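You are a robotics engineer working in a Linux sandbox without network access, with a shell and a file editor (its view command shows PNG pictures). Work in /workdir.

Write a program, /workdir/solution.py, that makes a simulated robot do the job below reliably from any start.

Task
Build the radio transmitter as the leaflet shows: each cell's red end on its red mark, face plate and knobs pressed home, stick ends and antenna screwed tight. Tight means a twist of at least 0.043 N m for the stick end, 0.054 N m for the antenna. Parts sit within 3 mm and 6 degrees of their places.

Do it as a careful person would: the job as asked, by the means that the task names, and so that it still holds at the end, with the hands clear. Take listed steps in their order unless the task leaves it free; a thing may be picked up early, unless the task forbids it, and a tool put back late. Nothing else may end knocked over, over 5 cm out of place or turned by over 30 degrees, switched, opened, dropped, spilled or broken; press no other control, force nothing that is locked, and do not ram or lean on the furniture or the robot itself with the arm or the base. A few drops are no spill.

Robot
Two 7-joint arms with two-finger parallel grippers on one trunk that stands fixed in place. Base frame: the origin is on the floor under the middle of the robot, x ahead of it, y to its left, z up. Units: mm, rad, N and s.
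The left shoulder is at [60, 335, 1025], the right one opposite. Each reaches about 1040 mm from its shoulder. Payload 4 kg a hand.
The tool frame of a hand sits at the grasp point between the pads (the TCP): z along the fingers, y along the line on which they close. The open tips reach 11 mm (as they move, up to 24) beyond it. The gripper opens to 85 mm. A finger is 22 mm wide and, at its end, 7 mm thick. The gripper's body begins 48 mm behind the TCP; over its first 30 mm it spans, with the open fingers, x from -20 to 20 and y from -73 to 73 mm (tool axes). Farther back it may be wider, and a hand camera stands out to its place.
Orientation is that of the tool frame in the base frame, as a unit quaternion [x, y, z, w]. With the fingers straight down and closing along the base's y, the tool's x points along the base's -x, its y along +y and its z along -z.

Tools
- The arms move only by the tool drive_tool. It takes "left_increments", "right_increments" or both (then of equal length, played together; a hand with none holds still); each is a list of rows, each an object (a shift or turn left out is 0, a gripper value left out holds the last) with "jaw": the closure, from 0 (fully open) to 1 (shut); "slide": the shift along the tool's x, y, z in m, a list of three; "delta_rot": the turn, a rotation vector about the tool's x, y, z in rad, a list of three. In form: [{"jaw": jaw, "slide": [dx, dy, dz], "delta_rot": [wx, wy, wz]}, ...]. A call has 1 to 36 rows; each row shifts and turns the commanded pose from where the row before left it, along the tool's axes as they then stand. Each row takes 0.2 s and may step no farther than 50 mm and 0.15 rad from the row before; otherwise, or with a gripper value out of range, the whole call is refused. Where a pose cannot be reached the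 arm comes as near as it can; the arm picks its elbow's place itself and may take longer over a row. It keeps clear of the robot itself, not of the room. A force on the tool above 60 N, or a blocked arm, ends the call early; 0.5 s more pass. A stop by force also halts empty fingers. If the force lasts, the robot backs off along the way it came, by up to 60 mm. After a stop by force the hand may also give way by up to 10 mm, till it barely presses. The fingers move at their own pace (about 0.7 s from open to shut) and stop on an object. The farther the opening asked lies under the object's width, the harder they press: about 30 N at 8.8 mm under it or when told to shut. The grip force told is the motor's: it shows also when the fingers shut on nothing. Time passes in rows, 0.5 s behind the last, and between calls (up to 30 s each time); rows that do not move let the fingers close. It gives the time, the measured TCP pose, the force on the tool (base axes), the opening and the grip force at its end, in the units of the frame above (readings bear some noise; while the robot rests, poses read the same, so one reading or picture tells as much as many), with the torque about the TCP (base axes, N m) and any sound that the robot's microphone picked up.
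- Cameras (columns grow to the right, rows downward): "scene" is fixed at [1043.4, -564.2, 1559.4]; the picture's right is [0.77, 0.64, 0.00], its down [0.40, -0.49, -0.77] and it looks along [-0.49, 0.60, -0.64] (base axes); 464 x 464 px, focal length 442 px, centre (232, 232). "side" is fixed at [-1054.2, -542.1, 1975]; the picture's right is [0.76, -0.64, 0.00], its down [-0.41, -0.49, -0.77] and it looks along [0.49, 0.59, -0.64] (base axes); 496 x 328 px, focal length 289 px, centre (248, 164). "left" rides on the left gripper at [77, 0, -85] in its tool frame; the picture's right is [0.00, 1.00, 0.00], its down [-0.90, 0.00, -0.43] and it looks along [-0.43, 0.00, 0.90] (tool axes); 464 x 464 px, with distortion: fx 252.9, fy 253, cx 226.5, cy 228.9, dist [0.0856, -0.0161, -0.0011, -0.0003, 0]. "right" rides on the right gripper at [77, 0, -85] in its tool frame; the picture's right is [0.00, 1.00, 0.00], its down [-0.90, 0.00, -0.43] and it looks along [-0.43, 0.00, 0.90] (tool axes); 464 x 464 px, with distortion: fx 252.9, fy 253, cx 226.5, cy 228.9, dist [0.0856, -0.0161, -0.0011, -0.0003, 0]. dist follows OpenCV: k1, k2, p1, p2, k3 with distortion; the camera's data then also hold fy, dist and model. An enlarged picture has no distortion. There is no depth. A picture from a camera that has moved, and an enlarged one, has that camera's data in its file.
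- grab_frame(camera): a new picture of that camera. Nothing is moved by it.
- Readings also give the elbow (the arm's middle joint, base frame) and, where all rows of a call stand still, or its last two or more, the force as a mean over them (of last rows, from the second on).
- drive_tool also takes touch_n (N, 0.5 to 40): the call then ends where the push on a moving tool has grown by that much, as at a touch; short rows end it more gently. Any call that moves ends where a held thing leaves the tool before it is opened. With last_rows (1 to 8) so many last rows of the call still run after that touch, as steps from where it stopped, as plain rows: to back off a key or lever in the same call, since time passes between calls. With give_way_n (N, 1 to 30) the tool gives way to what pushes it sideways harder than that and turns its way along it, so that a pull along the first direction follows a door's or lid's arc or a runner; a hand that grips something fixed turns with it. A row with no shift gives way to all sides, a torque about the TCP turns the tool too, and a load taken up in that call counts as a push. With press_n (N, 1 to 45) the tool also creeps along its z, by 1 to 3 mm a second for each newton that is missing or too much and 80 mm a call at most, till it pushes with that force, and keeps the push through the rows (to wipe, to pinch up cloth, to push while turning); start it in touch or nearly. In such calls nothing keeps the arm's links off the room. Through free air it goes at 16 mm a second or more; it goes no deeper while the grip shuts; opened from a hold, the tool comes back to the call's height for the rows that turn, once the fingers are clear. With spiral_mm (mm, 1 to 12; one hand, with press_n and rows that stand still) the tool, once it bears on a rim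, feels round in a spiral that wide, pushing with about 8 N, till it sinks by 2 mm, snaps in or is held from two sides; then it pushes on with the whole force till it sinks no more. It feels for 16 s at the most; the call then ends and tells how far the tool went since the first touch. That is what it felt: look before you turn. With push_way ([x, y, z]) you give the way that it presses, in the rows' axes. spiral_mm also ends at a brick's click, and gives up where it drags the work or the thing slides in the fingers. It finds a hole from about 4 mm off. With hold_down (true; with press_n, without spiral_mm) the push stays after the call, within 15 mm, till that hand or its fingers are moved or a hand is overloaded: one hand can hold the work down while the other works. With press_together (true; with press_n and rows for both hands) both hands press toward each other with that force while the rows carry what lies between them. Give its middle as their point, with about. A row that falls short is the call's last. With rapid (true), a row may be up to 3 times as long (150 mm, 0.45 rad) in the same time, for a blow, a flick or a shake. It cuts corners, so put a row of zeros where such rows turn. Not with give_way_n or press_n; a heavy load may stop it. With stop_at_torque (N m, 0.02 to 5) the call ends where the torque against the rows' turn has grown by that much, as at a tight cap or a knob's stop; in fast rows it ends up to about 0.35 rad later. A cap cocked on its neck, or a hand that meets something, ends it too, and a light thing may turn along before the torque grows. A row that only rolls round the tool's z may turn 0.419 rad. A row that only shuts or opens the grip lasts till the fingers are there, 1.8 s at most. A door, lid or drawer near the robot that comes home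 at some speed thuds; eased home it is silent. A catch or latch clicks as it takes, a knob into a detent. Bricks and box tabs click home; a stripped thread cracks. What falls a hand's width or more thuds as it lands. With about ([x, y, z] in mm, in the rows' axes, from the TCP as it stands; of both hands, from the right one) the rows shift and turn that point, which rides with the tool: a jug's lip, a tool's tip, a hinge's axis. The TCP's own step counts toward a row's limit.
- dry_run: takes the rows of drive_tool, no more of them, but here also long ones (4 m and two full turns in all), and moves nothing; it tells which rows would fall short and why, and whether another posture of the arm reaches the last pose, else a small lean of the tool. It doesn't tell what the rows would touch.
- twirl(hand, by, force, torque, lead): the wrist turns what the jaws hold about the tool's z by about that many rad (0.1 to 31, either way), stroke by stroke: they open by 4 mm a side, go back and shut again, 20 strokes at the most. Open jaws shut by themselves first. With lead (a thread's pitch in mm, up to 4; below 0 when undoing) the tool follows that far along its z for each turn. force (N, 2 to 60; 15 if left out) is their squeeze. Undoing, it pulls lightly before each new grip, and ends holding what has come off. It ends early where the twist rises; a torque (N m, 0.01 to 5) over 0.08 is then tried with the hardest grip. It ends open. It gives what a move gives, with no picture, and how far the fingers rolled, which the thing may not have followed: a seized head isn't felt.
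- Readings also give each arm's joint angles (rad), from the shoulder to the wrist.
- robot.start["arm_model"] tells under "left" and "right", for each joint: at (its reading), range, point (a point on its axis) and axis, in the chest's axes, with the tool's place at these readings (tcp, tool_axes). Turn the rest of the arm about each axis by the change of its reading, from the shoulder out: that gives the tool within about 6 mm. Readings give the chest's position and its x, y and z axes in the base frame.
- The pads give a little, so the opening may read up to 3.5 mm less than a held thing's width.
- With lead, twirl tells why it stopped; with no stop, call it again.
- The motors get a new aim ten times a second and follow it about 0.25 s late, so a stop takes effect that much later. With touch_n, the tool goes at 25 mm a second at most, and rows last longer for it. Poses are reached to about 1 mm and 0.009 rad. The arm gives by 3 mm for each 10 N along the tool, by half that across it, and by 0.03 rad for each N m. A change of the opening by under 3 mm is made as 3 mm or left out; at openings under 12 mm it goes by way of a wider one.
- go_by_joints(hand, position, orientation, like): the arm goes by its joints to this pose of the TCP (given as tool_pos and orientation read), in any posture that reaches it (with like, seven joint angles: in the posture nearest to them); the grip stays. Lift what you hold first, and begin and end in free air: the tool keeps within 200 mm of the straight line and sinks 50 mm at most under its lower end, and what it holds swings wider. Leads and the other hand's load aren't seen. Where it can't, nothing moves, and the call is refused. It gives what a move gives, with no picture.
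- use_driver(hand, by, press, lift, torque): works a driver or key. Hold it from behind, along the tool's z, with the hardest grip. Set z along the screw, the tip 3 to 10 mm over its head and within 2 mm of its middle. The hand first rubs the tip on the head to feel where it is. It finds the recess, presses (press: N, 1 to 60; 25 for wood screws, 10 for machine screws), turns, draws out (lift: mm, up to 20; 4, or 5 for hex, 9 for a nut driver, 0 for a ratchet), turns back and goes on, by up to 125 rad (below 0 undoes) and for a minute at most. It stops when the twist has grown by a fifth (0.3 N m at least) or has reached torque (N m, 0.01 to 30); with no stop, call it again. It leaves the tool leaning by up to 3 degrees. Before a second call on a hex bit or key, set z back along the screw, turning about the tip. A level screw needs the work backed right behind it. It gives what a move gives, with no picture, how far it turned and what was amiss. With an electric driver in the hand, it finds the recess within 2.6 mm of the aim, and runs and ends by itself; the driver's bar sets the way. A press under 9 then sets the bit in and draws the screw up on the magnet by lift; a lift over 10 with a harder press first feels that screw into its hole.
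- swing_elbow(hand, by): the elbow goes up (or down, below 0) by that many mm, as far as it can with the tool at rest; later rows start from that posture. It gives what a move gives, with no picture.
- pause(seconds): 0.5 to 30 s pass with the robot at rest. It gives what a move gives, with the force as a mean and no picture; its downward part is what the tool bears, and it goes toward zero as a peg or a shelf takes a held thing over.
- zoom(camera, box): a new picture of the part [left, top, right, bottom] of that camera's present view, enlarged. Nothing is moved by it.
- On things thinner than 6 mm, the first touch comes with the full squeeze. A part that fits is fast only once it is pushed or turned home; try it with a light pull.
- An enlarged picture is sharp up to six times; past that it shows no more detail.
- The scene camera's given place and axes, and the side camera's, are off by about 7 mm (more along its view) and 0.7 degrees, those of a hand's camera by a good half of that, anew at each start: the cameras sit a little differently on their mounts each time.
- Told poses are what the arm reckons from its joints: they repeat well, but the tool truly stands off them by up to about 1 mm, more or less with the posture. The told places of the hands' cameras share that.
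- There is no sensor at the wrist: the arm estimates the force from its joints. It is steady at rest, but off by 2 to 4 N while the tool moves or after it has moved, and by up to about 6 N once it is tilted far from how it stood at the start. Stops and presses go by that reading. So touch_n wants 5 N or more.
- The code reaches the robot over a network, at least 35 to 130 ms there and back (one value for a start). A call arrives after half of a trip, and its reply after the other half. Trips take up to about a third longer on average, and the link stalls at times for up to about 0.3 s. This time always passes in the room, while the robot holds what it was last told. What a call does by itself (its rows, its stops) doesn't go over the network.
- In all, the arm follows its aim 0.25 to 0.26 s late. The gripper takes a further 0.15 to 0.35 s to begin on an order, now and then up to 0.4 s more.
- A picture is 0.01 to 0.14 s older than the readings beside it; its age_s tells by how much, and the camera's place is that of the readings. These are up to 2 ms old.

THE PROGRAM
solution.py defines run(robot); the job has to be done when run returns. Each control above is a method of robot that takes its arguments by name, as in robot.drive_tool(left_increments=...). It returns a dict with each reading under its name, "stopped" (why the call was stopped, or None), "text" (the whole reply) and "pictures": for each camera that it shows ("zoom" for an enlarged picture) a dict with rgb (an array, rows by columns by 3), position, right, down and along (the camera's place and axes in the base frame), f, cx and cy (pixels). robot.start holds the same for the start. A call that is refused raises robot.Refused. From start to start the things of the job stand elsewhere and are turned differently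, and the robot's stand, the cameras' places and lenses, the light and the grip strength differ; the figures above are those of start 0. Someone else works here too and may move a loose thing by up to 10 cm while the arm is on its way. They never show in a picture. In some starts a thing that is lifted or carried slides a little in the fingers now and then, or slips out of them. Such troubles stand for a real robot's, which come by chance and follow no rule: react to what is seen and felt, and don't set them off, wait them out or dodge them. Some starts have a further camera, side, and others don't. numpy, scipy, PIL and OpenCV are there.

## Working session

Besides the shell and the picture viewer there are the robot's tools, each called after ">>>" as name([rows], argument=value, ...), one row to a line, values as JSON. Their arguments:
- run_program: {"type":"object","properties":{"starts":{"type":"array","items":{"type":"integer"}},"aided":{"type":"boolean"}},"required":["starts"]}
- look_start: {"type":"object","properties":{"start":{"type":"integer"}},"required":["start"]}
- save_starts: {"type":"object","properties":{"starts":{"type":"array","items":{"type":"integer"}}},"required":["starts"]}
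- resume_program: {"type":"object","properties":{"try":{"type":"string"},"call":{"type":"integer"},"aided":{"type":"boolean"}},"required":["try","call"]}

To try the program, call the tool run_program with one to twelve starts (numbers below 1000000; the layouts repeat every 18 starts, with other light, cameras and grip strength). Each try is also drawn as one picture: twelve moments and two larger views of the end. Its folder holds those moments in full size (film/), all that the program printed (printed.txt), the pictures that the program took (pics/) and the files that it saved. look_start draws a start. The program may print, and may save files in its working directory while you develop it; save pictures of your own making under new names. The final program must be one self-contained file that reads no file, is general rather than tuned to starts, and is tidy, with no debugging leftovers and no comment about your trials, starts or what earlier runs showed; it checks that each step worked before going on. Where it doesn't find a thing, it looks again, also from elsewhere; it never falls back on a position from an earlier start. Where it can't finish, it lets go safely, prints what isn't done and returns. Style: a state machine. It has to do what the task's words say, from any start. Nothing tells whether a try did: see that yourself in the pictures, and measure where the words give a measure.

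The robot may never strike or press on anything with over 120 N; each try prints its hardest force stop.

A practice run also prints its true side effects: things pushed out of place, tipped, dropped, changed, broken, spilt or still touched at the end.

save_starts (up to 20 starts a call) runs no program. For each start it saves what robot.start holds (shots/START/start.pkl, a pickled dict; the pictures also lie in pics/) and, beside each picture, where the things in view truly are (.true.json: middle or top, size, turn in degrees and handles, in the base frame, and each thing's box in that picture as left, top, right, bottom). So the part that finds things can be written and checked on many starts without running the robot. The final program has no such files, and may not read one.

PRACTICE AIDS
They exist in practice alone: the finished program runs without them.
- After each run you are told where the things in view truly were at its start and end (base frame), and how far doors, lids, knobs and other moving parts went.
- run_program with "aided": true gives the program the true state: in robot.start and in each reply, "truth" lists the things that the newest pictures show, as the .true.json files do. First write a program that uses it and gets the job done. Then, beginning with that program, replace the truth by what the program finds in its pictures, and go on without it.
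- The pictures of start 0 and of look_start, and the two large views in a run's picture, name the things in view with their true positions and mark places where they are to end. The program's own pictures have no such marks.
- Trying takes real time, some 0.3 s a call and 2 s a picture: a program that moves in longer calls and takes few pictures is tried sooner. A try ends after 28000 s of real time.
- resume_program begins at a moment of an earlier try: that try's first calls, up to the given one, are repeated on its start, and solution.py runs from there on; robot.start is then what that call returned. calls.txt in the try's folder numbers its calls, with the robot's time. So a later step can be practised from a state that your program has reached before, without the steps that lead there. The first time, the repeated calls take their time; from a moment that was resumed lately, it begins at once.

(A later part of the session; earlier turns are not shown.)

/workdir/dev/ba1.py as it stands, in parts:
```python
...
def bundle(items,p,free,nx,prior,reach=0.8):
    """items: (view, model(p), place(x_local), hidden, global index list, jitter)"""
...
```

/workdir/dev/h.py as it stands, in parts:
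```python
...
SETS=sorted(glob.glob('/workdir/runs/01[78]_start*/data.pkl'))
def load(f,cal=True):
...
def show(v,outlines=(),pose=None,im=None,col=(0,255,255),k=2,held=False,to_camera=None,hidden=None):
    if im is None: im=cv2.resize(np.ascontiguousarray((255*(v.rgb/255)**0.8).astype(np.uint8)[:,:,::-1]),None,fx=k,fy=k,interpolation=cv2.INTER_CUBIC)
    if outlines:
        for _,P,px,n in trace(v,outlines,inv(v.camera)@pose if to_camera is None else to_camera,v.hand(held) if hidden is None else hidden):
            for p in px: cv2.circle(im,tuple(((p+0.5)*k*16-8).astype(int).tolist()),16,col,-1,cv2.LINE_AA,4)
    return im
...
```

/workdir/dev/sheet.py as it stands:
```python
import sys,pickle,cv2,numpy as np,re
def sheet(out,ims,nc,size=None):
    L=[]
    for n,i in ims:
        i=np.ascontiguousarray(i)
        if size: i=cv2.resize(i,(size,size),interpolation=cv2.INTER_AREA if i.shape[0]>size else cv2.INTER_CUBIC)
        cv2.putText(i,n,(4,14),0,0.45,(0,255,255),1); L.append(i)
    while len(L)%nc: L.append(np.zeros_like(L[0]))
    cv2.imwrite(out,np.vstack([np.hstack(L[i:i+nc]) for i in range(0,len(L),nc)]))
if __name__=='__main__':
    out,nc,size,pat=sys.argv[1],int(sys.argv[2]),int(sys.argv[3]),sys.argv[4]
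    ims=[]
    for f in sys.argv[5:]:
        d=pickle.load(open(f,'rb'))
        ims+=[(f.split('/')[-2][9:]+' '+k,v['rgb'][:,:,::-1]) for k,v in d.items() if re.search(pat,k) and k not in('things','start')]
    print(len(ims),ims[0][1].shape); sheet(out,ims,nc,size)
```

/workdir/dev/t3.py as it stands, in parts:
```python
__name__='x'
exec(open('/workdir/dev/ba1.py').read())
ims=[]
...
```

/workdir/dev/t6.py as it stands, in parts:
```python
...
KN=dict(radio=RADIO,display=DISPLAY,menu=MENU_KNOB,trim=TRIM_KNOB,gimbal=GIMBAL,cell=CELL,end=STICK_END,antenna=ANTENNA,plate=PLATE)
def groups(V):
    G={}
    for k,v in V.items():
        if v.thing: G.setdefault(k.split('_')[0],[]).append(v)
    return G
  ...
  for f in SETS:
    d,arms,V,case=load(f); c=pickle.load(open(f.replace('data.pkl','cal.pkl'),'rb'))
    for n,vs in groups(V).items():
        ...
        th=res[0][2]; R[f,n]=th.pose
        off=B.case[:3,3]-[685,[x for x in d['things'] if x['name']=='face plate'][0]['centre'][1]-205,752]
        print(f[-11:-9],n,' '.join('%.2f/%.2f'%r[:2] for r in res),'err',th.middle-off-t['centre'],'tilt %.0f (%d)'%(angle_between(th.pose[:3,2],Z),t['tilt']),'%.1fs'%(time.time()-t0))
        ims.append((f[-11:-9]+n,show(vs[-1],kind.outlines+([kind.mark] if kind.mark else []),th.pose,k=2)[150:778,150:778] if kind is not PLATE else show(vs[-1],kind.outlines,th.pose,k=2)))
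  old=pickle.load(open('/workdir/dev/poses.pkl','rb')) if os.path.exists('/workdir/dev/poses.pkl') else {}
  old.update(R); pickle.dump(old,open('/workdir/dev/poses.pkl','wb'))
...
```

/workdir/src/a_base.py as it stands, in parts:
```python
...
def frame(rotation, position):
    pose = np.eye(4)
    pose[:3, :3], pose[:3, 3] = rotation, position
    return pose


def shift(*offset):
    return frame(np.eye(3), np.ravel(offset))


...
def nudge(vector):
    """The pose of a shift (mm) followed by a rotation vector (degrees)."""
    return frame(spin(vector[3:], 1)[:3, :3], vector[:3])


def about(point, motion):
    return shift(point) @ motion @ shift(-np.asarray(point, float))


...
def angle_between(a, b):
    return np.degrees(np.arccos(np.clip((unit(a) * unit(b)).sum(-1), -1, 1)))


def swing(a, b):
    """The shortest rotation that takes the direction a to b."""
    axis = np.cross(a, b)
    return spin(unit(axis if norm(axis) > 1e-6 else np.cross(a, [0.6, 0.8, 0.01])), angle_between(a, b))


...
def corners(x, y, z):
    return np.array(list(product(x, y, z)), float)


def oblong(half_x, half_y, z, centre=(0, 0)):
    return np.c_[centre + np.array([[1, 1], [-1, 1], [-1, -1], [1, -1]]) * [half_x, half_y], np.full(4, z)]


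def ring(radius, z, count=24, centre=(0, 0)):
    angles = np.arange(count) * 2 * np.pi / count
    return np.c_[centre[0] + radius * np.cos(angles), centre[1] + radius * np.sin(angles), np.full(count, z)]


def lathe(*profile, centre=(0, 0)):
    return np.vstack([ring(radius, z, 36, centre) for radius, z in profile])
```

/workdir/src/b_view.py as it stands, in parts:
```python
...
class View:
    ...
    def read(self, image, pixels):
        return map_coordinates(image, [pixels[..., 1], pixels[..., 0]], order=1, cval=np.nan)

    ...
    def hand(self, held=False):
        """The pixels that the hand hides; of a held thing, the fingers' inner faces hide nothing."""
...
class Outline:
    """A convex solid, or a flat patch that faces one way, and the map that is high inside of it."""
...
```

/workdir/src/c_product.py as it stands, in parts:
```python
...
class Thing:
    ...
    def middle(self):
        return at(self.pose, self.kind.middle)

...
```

View /workdir/v/a.png

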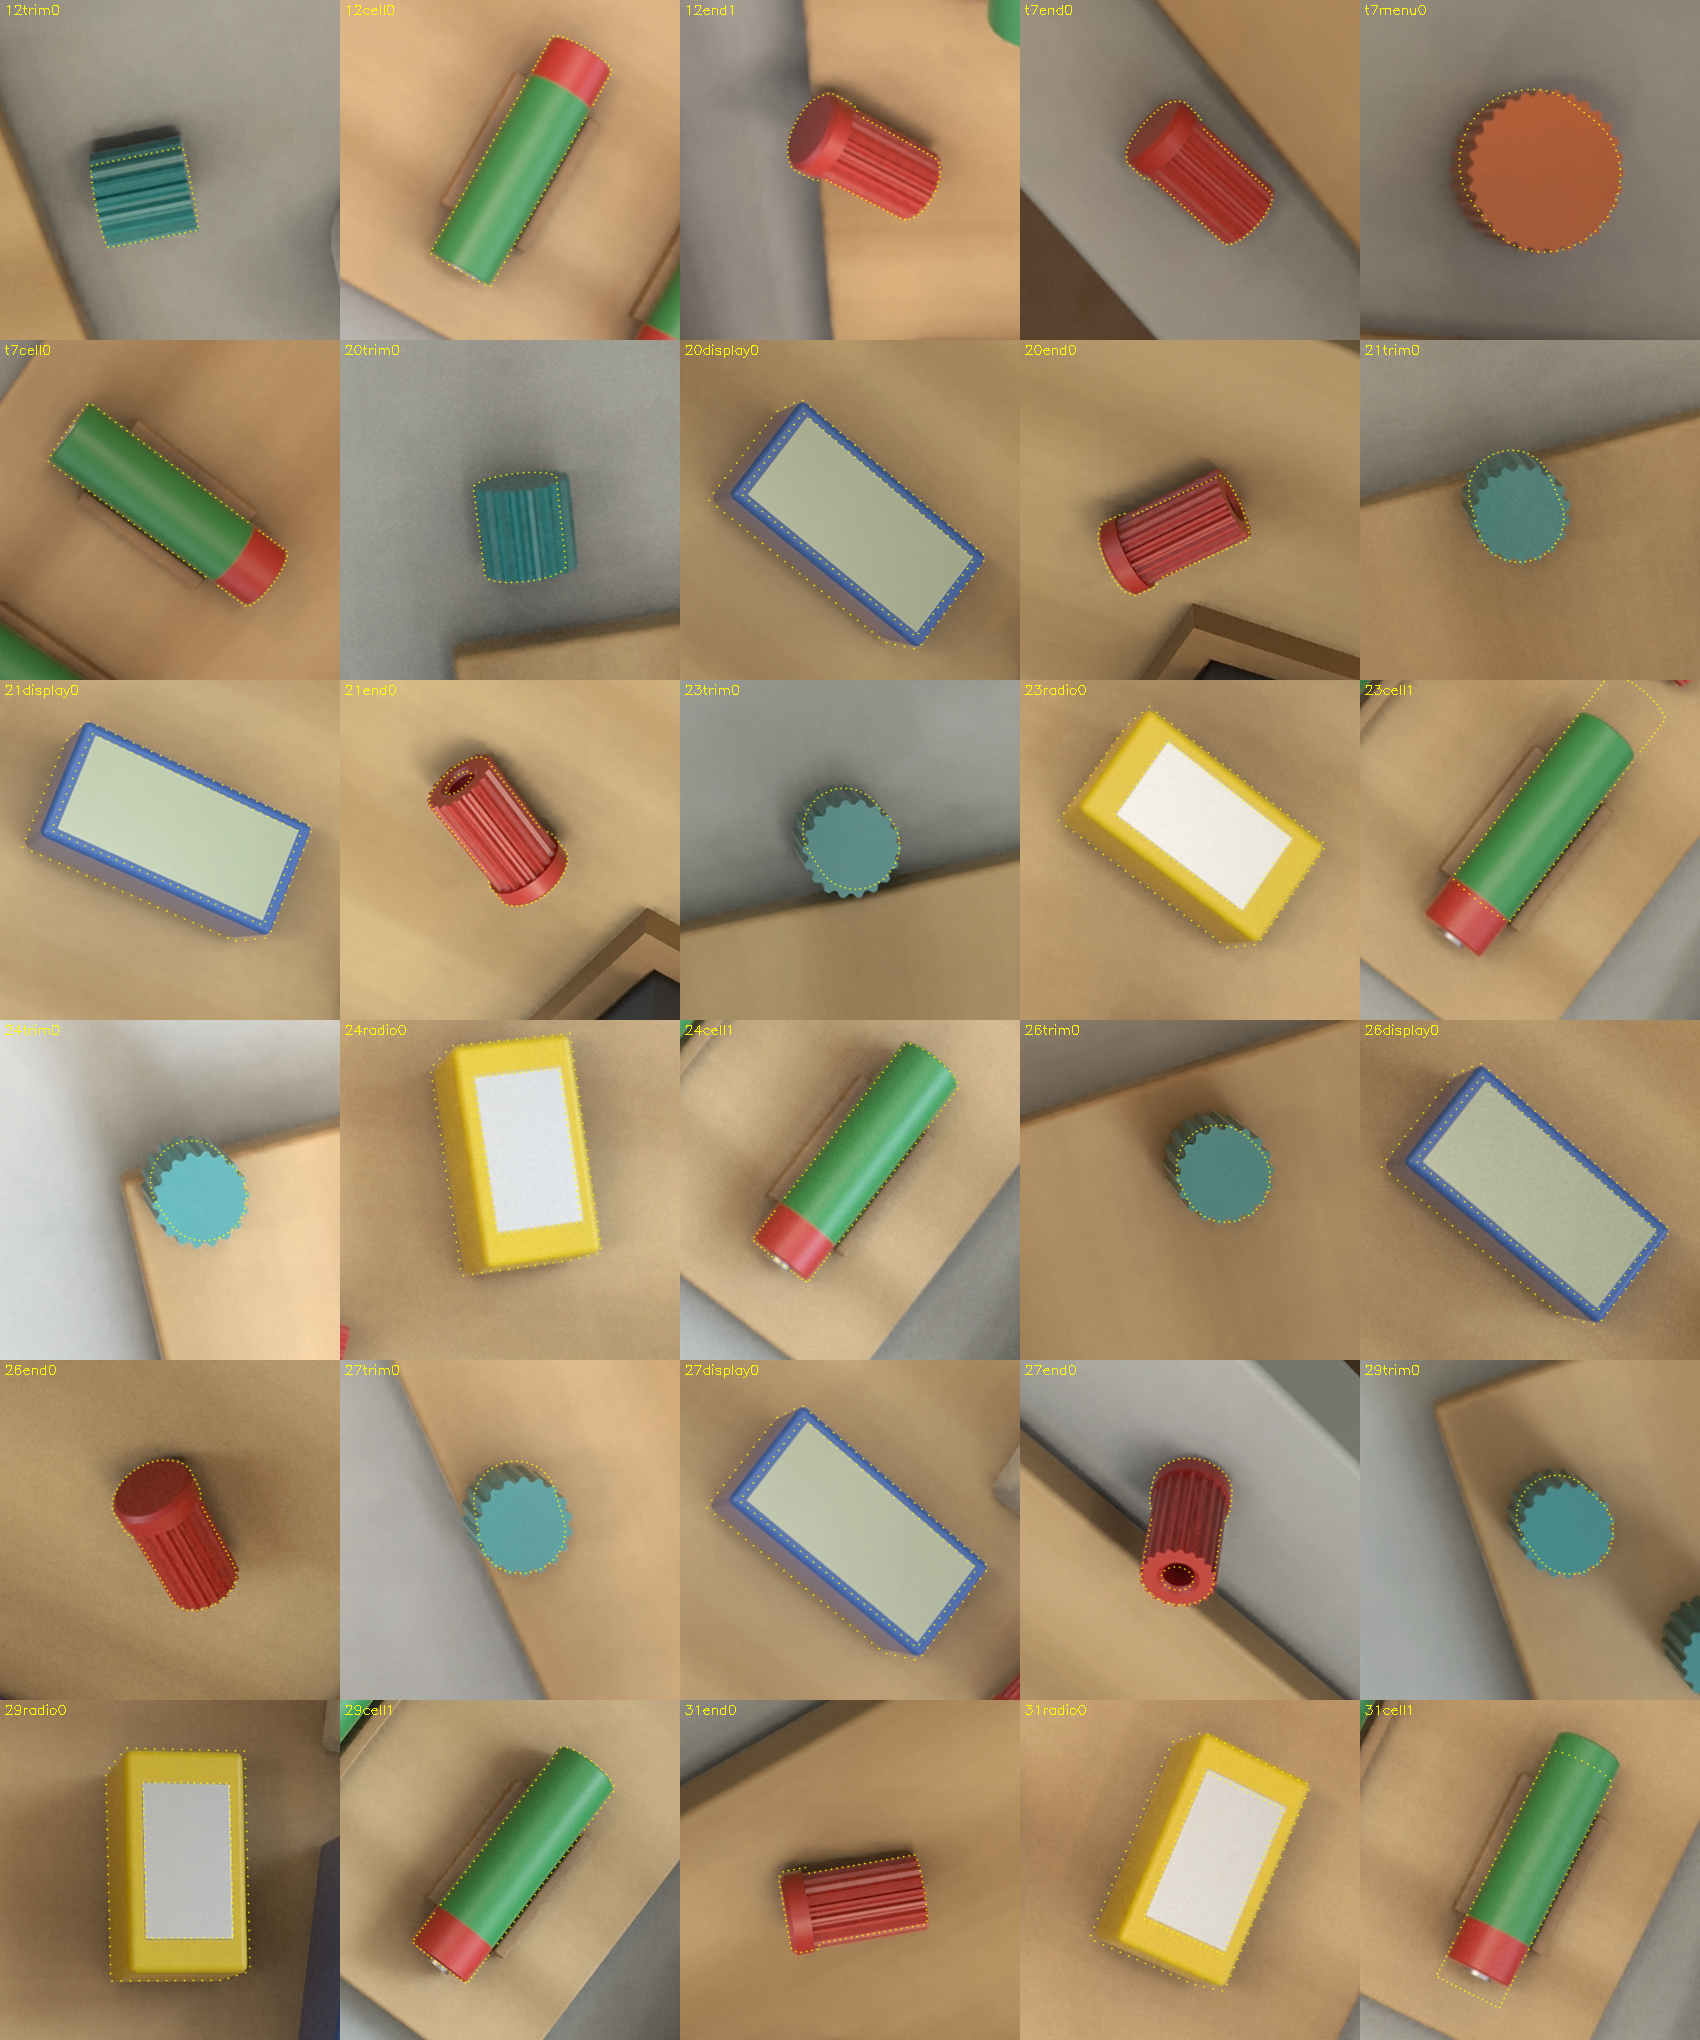

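```bash
cd /workdir; cat > dev/ba2.py <<'EOF'
import sys
_a=sys.argv; __name__='x'
exec(open('/workdir/dev/ba1.py').read()); exec(open('/workdir/dev/t6.py').read())
def cap(r,c,h,top=None):
    zs=np.linspace(h,c+r*0.97,9); return lathe(*[(np.sqrt(max(r*r-(z-c)**2,0)),z) for z in zs])
def rbox(a,b,h,e):
    return np.vstack([corners((-a,a),(e-b,b-e),(e,h-e)),corners((e-a,a-e),(-b,b),(e,h-e)),corners((e-a,a-e),(e-b,b-e),(0,h))])
M={
'gimbal':(dict(a=20.7,h=27,r=16,c=26,cr=4.2,cz=42,sr=2.4,sz=53),lambda p:[Outline(oblong(p['a'],p['a'],p['h']),'pale',Z),Outline(cap(p['r'],p['c'],p['h']),'dark'),Outline(lathe((p['cr'],p['cz']-1.5),(p['cr'],p['cz'])),'pale'),Outline(lathe((p['sr'],p['cz']),(p['sr'],p['sz'])),'pale',keep=lambda q:q[:,2]>p['cz']+3)]),
'radio':(dict(a=20,b=11,h=21,e=0.6,la=14,lb=8),lambda p:[Outline(rbox(p['a'],p['b'],p['h'],p['e']),'yellow'),Outline(oblong(p['la'],p['lb'],p['h']),'pale',Z)]),
'display':(dict(a=13,b=27,h=26,e=0.6,la=10.2,lb=24),lambda p:[Outline(rbox(p['a'],p['b'],p['h'],p['e']),'blue'),Outline(oblong(p['la'],p['lb'],p['h']),'either',Z)]),
'menu':(dict(r=14.5,h=16,t=14),lambda p:[Outline(lathe((p['r'],0),(p['r'],p['h'])),'orange'),Outline(ring(p['t'],p['h'],36),'either',Z)]),
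'trim':(dict(r=8.8,h=17,t=8.3),lambda p:[Outline(lathe((p['r'],0),(p['r'],p['h'])),'teal'),Outline(ring(p['t'],p['h'],36),'either',Z)]),
'end':(dict(r=6.7,z=20,c=7.5,z2=24,c2=6.8,h=25),lambda p:[Outline(lathe((p['r'],0),(p['r'],p['z'])),'red'),Outline(lathe((p['c'],p['z']),(p['c'],p['z2']),(p['c2'],p['h'])),'red')]),
'cell':(dict(r=9,z=53,h=64),lambda p:[Outline(lathe((p['r'],0),(p['r'],p['z'])),'green',keep=lambda q:q[:,2]<p['z']-1),Outline(lathe((p['r'],p['z']),(p['r'],p['h'])),'red',keep=lambda q:q[:,2]>p['z']+1)]),
'antenna':(dict(r=6.5,z=12,r2=6.8,z2=60,r3=4,h=88),lambda p:[Outline(lathe((p['r'],p['z']),(p['r2'],p['z2']),(p['r3'],p['h'])),'dark')]),
'plate':(dict(a=90,b=85,h=3,wx=-65,wy=5,wa=15,wb=29,sa=10.6,sb=24.2,sz=3,hx=30,hy=47,hr=24),lambda p:[Outline(oblong(p['a'],p['b'],p['h']),'either',Z),Outline(oblong(p['wa'],p['wb'],p['h'],(p['wx'],p['wy'])),'dark',Z),Outline(oblong(p['sa'],p['sb'],p['sz'],(p['wx'],p['wy'])),'pale',Z)]+[Outline(ring(p['hr'],p['h'],48,(p['hx'],y)),'dark',Z) for y in(-p['hy'],p['hy'])]),
}
name=_a[1]; p,model=M[name]; kind=KN[name]; fixed=_a[2].split(',') if len(_a)>2 else []
old=pickle.load(open('/workdir/dev/poses.pkl','rb')); G=[]
for f in SETS:
    d,arms,V,case=load(f); c=pickle.load(open(f.replace('data.pkl','cal.pkl'),'rb'))
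    for n,vs in groups(V).items():
        if n[:-1]!=name: continue
        t=vs[0].thing; cs=c['case'+vs[0].arm.side[0]]
        off=cs[:3,3]-[685,[x for x in d['things'] if x['name']=='face plate'][0]['centre'][1]-205,752]
        pose=old[f,n]; flat=t['tilt']==0
        if flat:
            R=np.eye(4) if kind.turns==ROUND else swing(pose[:3,2],Z)@pose
            pose=frame(R[:3,:3],np.r_[t['centre'][:2],0]+off+[0,0,{'plate':764}.get(name,752 if t['centre'][2]-kind.middle[2]>746 else 740)])
        elif angle_between(pose[:3,2],Z)<t['tilt']-6 and name!='cell': continue
        else: pose=shift(t['centre']+off-at(pose,kind.middle))@pose
        G.append([f[-11:-9]+n,vs,pose,flat,pose[2,3]])
for it in range(5):
    items=[]; prior=[]
    for i,g in enumerate(G):
        n,vs,pose,flat,z=g
        sp=np.array([3,3,.3,.1,.1,5] if flat else [3,3,3,8,8,8])
        if flat: pose=swing(pose[:3,2],Z)@frame(pose[:3,:3],0); pose[:3,3]=g[2][:3,3]; pose[2,3]=z
        pose,s=fit(vs,model(p),pose,sp,(2,1.5,1)); g[2]=pose; prior+=list(sp); mid=at(pose,kind.middle)
        for v in vs: items.append((v,model,lambda x,v=v,pose=pose,mid=mid:inv(v.camera)@about(mid,nudge(x))@pose,v.hand(),list(range(6*i,6*i+6)),0.25))
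    bundle(items,p,[k for k in p if k not in fixed],6*len(G),prior,1.2 if it<3 else 0.8) if it==4 else __import__('contextlib').redirect_stdout(None).__enter__() and 0
    if it<4:
        sys.stdout=open('/dev/null','w'); bundle(items,p,[k for k in p if k not in fixed],6*len(G),prior,1.2 if it<3 else 0.8); sys.stdout=sys.__stdout__
print(name,len(G),np.array([fit(g[1],model(p),g[2],[1,1,1,1,1,1],(0.7,))[1] for g in G]))
ims=[(g[0],show(g[1][-1],model(p),g[2],k=2)[(150 if name not in('plate','antenna') else 0):(778 if name not in('plate','antenna') else 928),(150 if name not in('plate','antenna') else 0):(778 if name not in('plate','antenna') else 928)]) for g in G]
sheet('v/ba_%s.png'%name,ims[::max(1,len(ims)//4)][:4],4,400)
EOF
for n in gimbal radio display menu trim end cell antenna plate; do python dev/ba2.py $n; done; python -c "
import cv2,numpy as np
cv2.imwrite('v/a.png',np.vstack([cv2.imread('v/ba_%s.png'%n) for n in 'gimbal menu trim antenna plate'.split()]))"
```

```text
median miss 0.108 p80 0.218
a=20.86±0.01 h=23.88±0.20 r=16.31±0.01 c=25.65±0.21 cr=3.85±0.02 cz=42.43±0.22 sr=2.30±0.07 sz=51.23±0.32
gimbal 18 [0.99 0.98 0.99 0.99 0.98 0.97 0.98 0.98 0.99 0.98 0.95 0.98 0.99 0.98 0.98 0.99 0.98 0.98]
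median miss 0.062 p80 0.167
a=19.98±0.03 b=11.02±0.03 h=21.10±0.14 e=1.14±0.07 la=14.01±0.02 lb=8.02±0.01
radio 9 [1.   1.   1.   1.   1.   1.   1.   0.98 0.86]
median miss 0.084 p80 0.185
a=12.84±0.02 b=26.81±0.04 h=25.72±0.19 e=1.23±0.08 la=10.54±0.01 lb=24.08±0.02
display 10 [0.83 0.88 0.83 0.84 0.83 0.86 0.87 0.83 0.83 0.85]
median miss 0.268 p80 0.461
r=14.43±0.02 h=14.56±0.16 t=14.19±0.02
menu 10 [0.88 0.74 0.78 0.9  0.86 0.88 0.86 0.82 0.92 0.91]
median miss 0.258 p80 0.475
r=8.59±0.01 h=16.28±0.07 t=8.70±0.01
trim 20 [0.76 0.75 0.62 0.67 0.93 0.72 0.64 0.62 0.76 0.6  0.74 0.74 0.66 0.67 0.69 0.67 0.76 0.72 0.74 0.74]
median miss 0.108 p80 0.232
r=6.91±0.01 z=20.92±0.27 c=7.33±0.02 z2=23.93±0.08 c2=6.47±0.08 h=24.92±0.04
end 20 [0.85 1.   0.99 0.95 0.99 0.9  0.96 1.   0.88 1.   1.   0.79 1.   0.88 0.98 1.   1.   0.9  0.85 0.79]
median miss 0.080 p80 0.213
r=8.87±0.01 z=53.00±3.00 h=63.55±0.05
cell 20 [0.99 0.97 0.99 0.99 0.98 1.   0.96 0.99 0.94 0.46 0.9  0.94 0.98 0.98 0.95 0.99 0.93 0.91 0.88 0.98]
median miss 0.067 p80 0.163
r=6.67±0.05 z=12.49±0.42 r2=6.64±0.06 z2=41.67±1.68 r3=4.93±0.04 h=84.89±0.29
antenna 10 [1.   1.   1.   1.   1.   0.89 1.   1.   0.99 1.  ]
median miss 0.104 p80 0.296
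a=90.37±0.07 b=85.41±0.07 h=2.85±0.26 wx=-65.41±0.06 wy=4.99±0.03 wa=15.02±0.02 wb=29.09±0.03 sa=10.67±0.02 sb=24.24±0.03 sz=3.26±0.27 hx=30.12±0.03 hy=47.27±0.04 hr=24.18±0.02
plate 10 [0.98 0.86 0.98 0.98 0.97 0.75 0.81 0.98 0.98 0.98]
```

View /workdir/v/a.png

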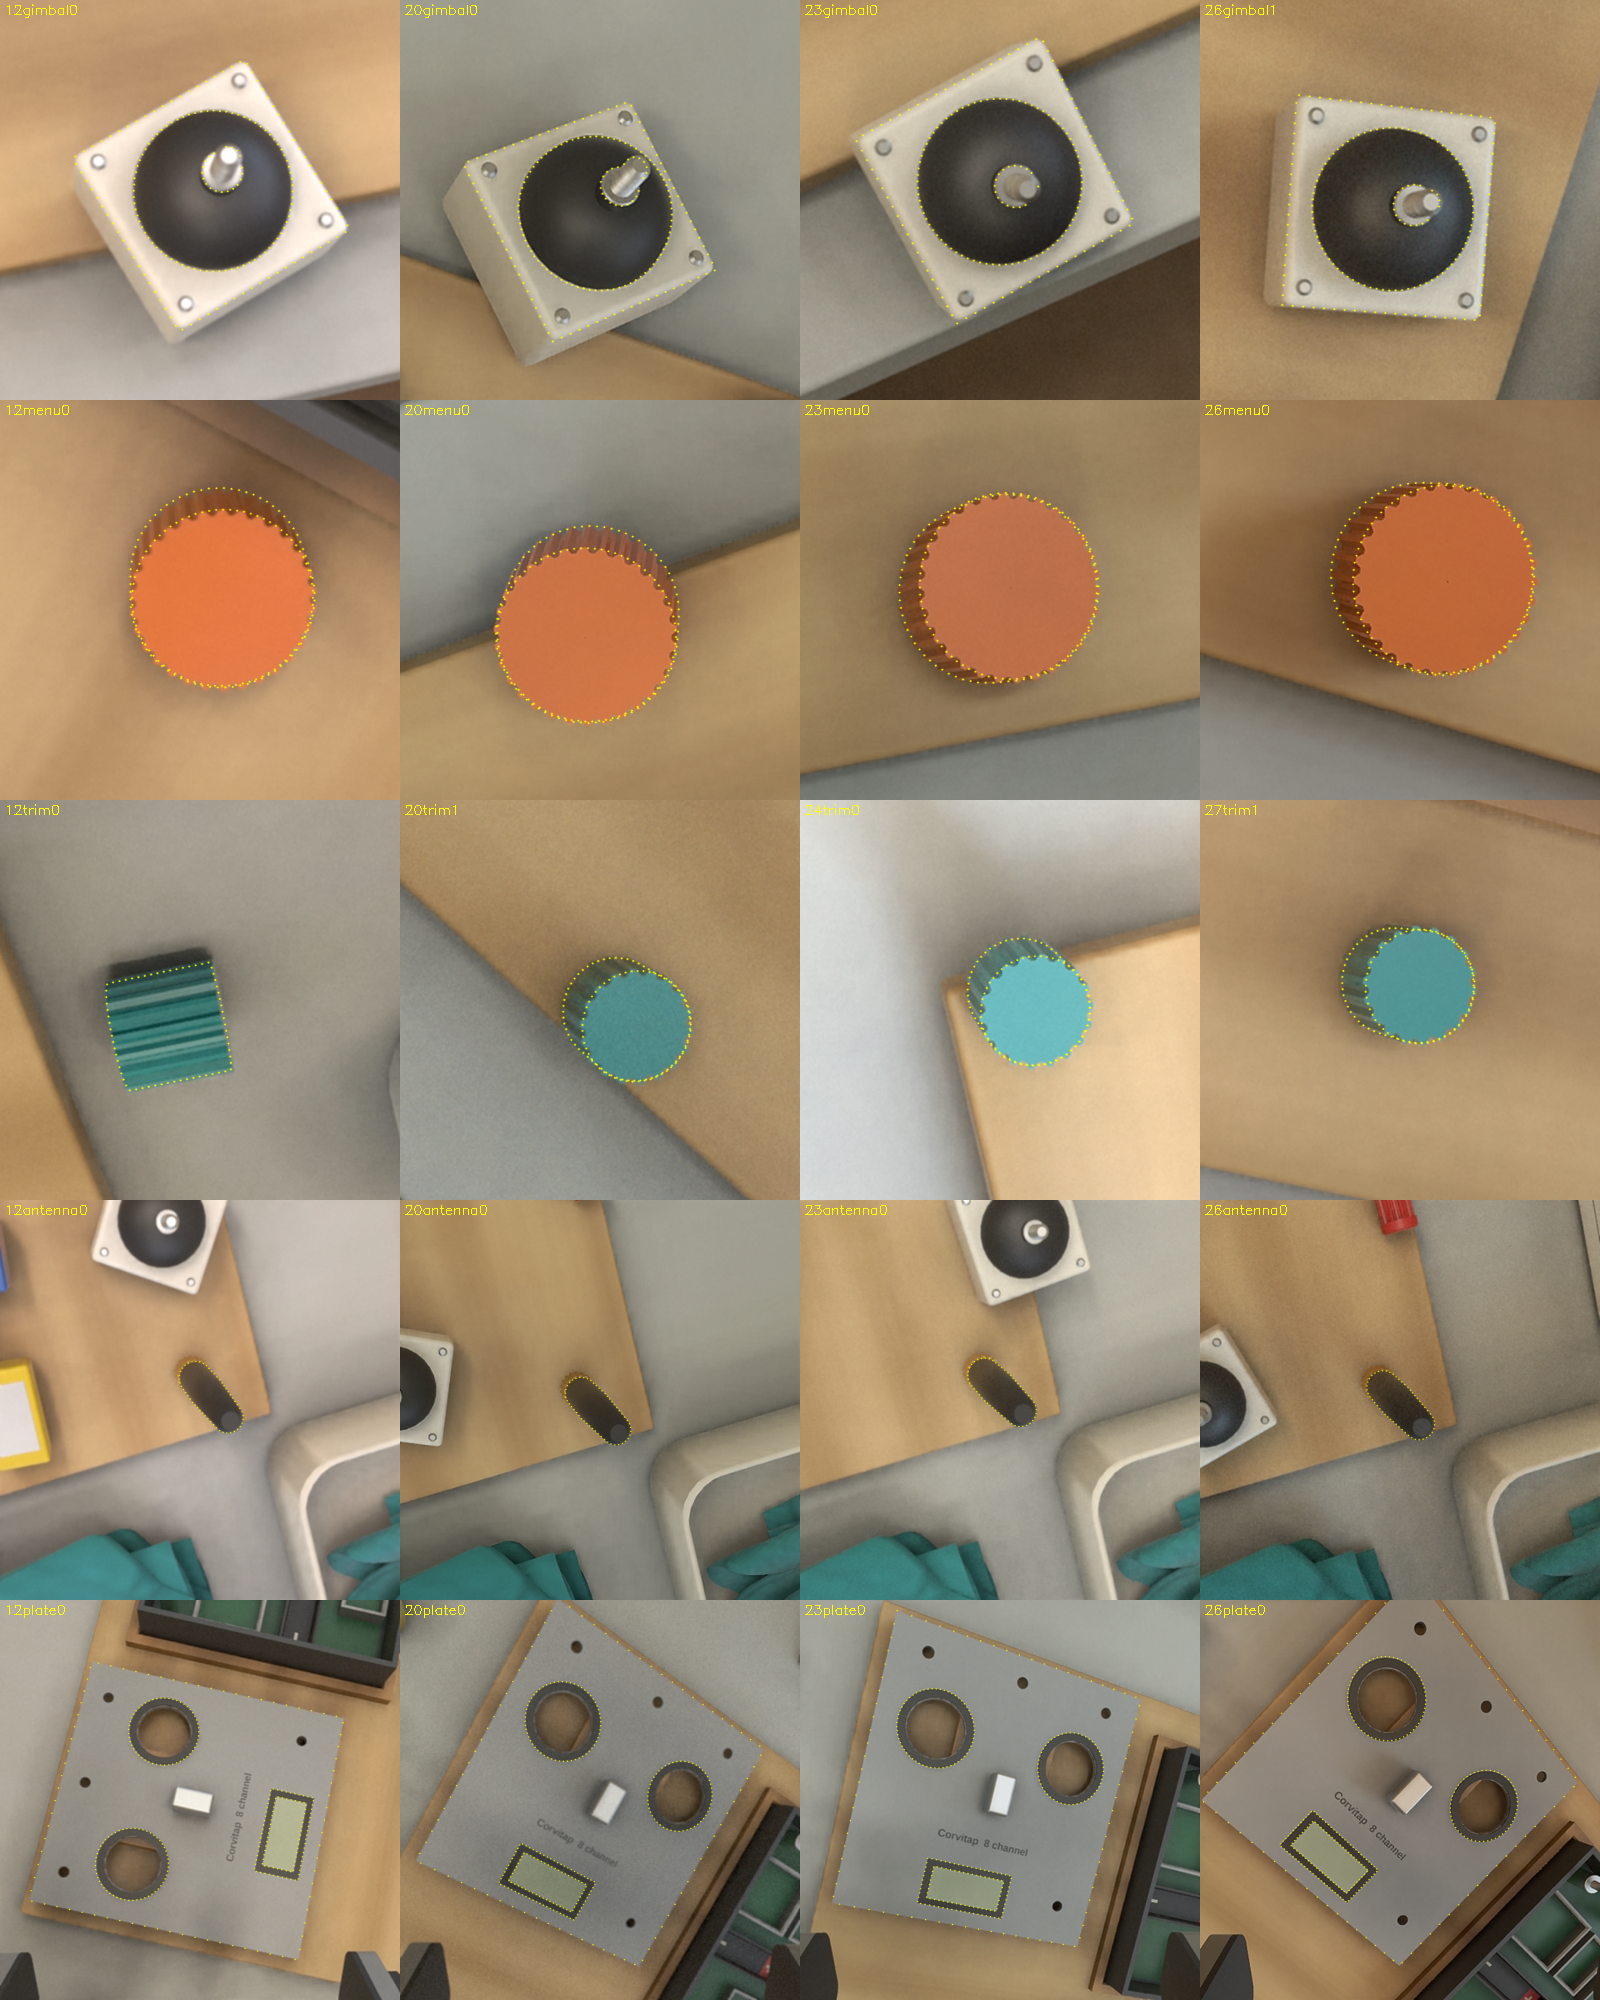

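```bash
cd /workdir; cat dev/t4.py | head -30; python - <<'EOF'
exec(open('/workdir/dev/h.py').read())
d,arms,V,case=load(SETS[8])
ims=[('a',show(V['end0_0'],k=4)[728:1128,728:1128]),('b',show(V['l_case0'],k=2)),('c',show(V['r_ov1'],k=2)),('d',show(V['l_ov1'],k=2))]
d,arms,V,case=load(SETS[7])
ims[0]=('a',show(V['end0_0'],k=4)[678:1178,678:1178])
sheet('v/a.png',ims,2,800)
EOF
```

```text
exec(open('/workdir/dev/h.py').read())
H={}
for f in SETS:
    d,arms,V,case=load(f); c=pickle.load(open(f.replace('data.pkl','cal.pkl'),'rb'))
    pts=moved(case,np.vstack([corners(np.arange(-150,110,6),[-104,-100,100,104],[0]),corners([-125,-115,-105,105,110],np.arange(-100,100,6),[0])]))
    for h in 'lr':
        S=[]
        for k,v in V.items():
            if k.startswith(h+'_case'):
                px=v.project(pts); ok=v.read(v.hand(),px)<0.5
                S.append(np.stack([v.read(v.rgb[...,i],px[ok]) for i in range(3)],1))
        m=np.nanmedian(np.vstack(S),0); print(m,m/m[1],end=' | ')
        arms[h].balance=(WOOD/m).astype(np.float32); c[h]=(c[h][0],arms[h].balance)
    print(); pickle.dump(c,open(f.replace('data.pkl','cal.pkl'),'wb'))
    for k,v in V.items():
        kind=k.split('_')[0][:-1] if v.thing else k[2:6] if 'case' in k else None
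        if kind is None: continue
        rgb=cv2.GaussianBlur(v.rgb,(0,0),0.7)*v.arm.balance
        if v.thing: rgb=rgb[150:314,150:314]
        hsv=cv2.cvtColor(rgb.astype(np.float32),cv2.COLOR_RGB2HSV).reshape(-1,3); hsv=hsv[hsv[:,2]>0.2]
        H[kind]=H.get(kind,0)+np.histogram2d(hsv[:,1],(hsv[:,0]+40)%360,bins=(100,300),range=((0,1),(0,300)))[0]
ims=[]
for k,h in H.items():
    im=cv2.applyColorMap((np.clip(np.log10(h+1)/4,0,1)*255).astype(np.uint8)[::-1],cv2.COLORMAP_INFERNO); im=cv2.resize(im,(750,250),interpolation=cv2.INTER_NEAREST)
    for a in range(-20,260,20): cv2.putText(im,str(a),(int((a+40)*2.5)-5,245),0,0.35,(255,255,255)); im[::6,int((a+40)*2.5)]=160
    for s in(.2,.4,.6,.8): im[int(250*(1-s)),::6]=160
    ims.append((k,im))
sheet('v/a.png',ims,2)
```

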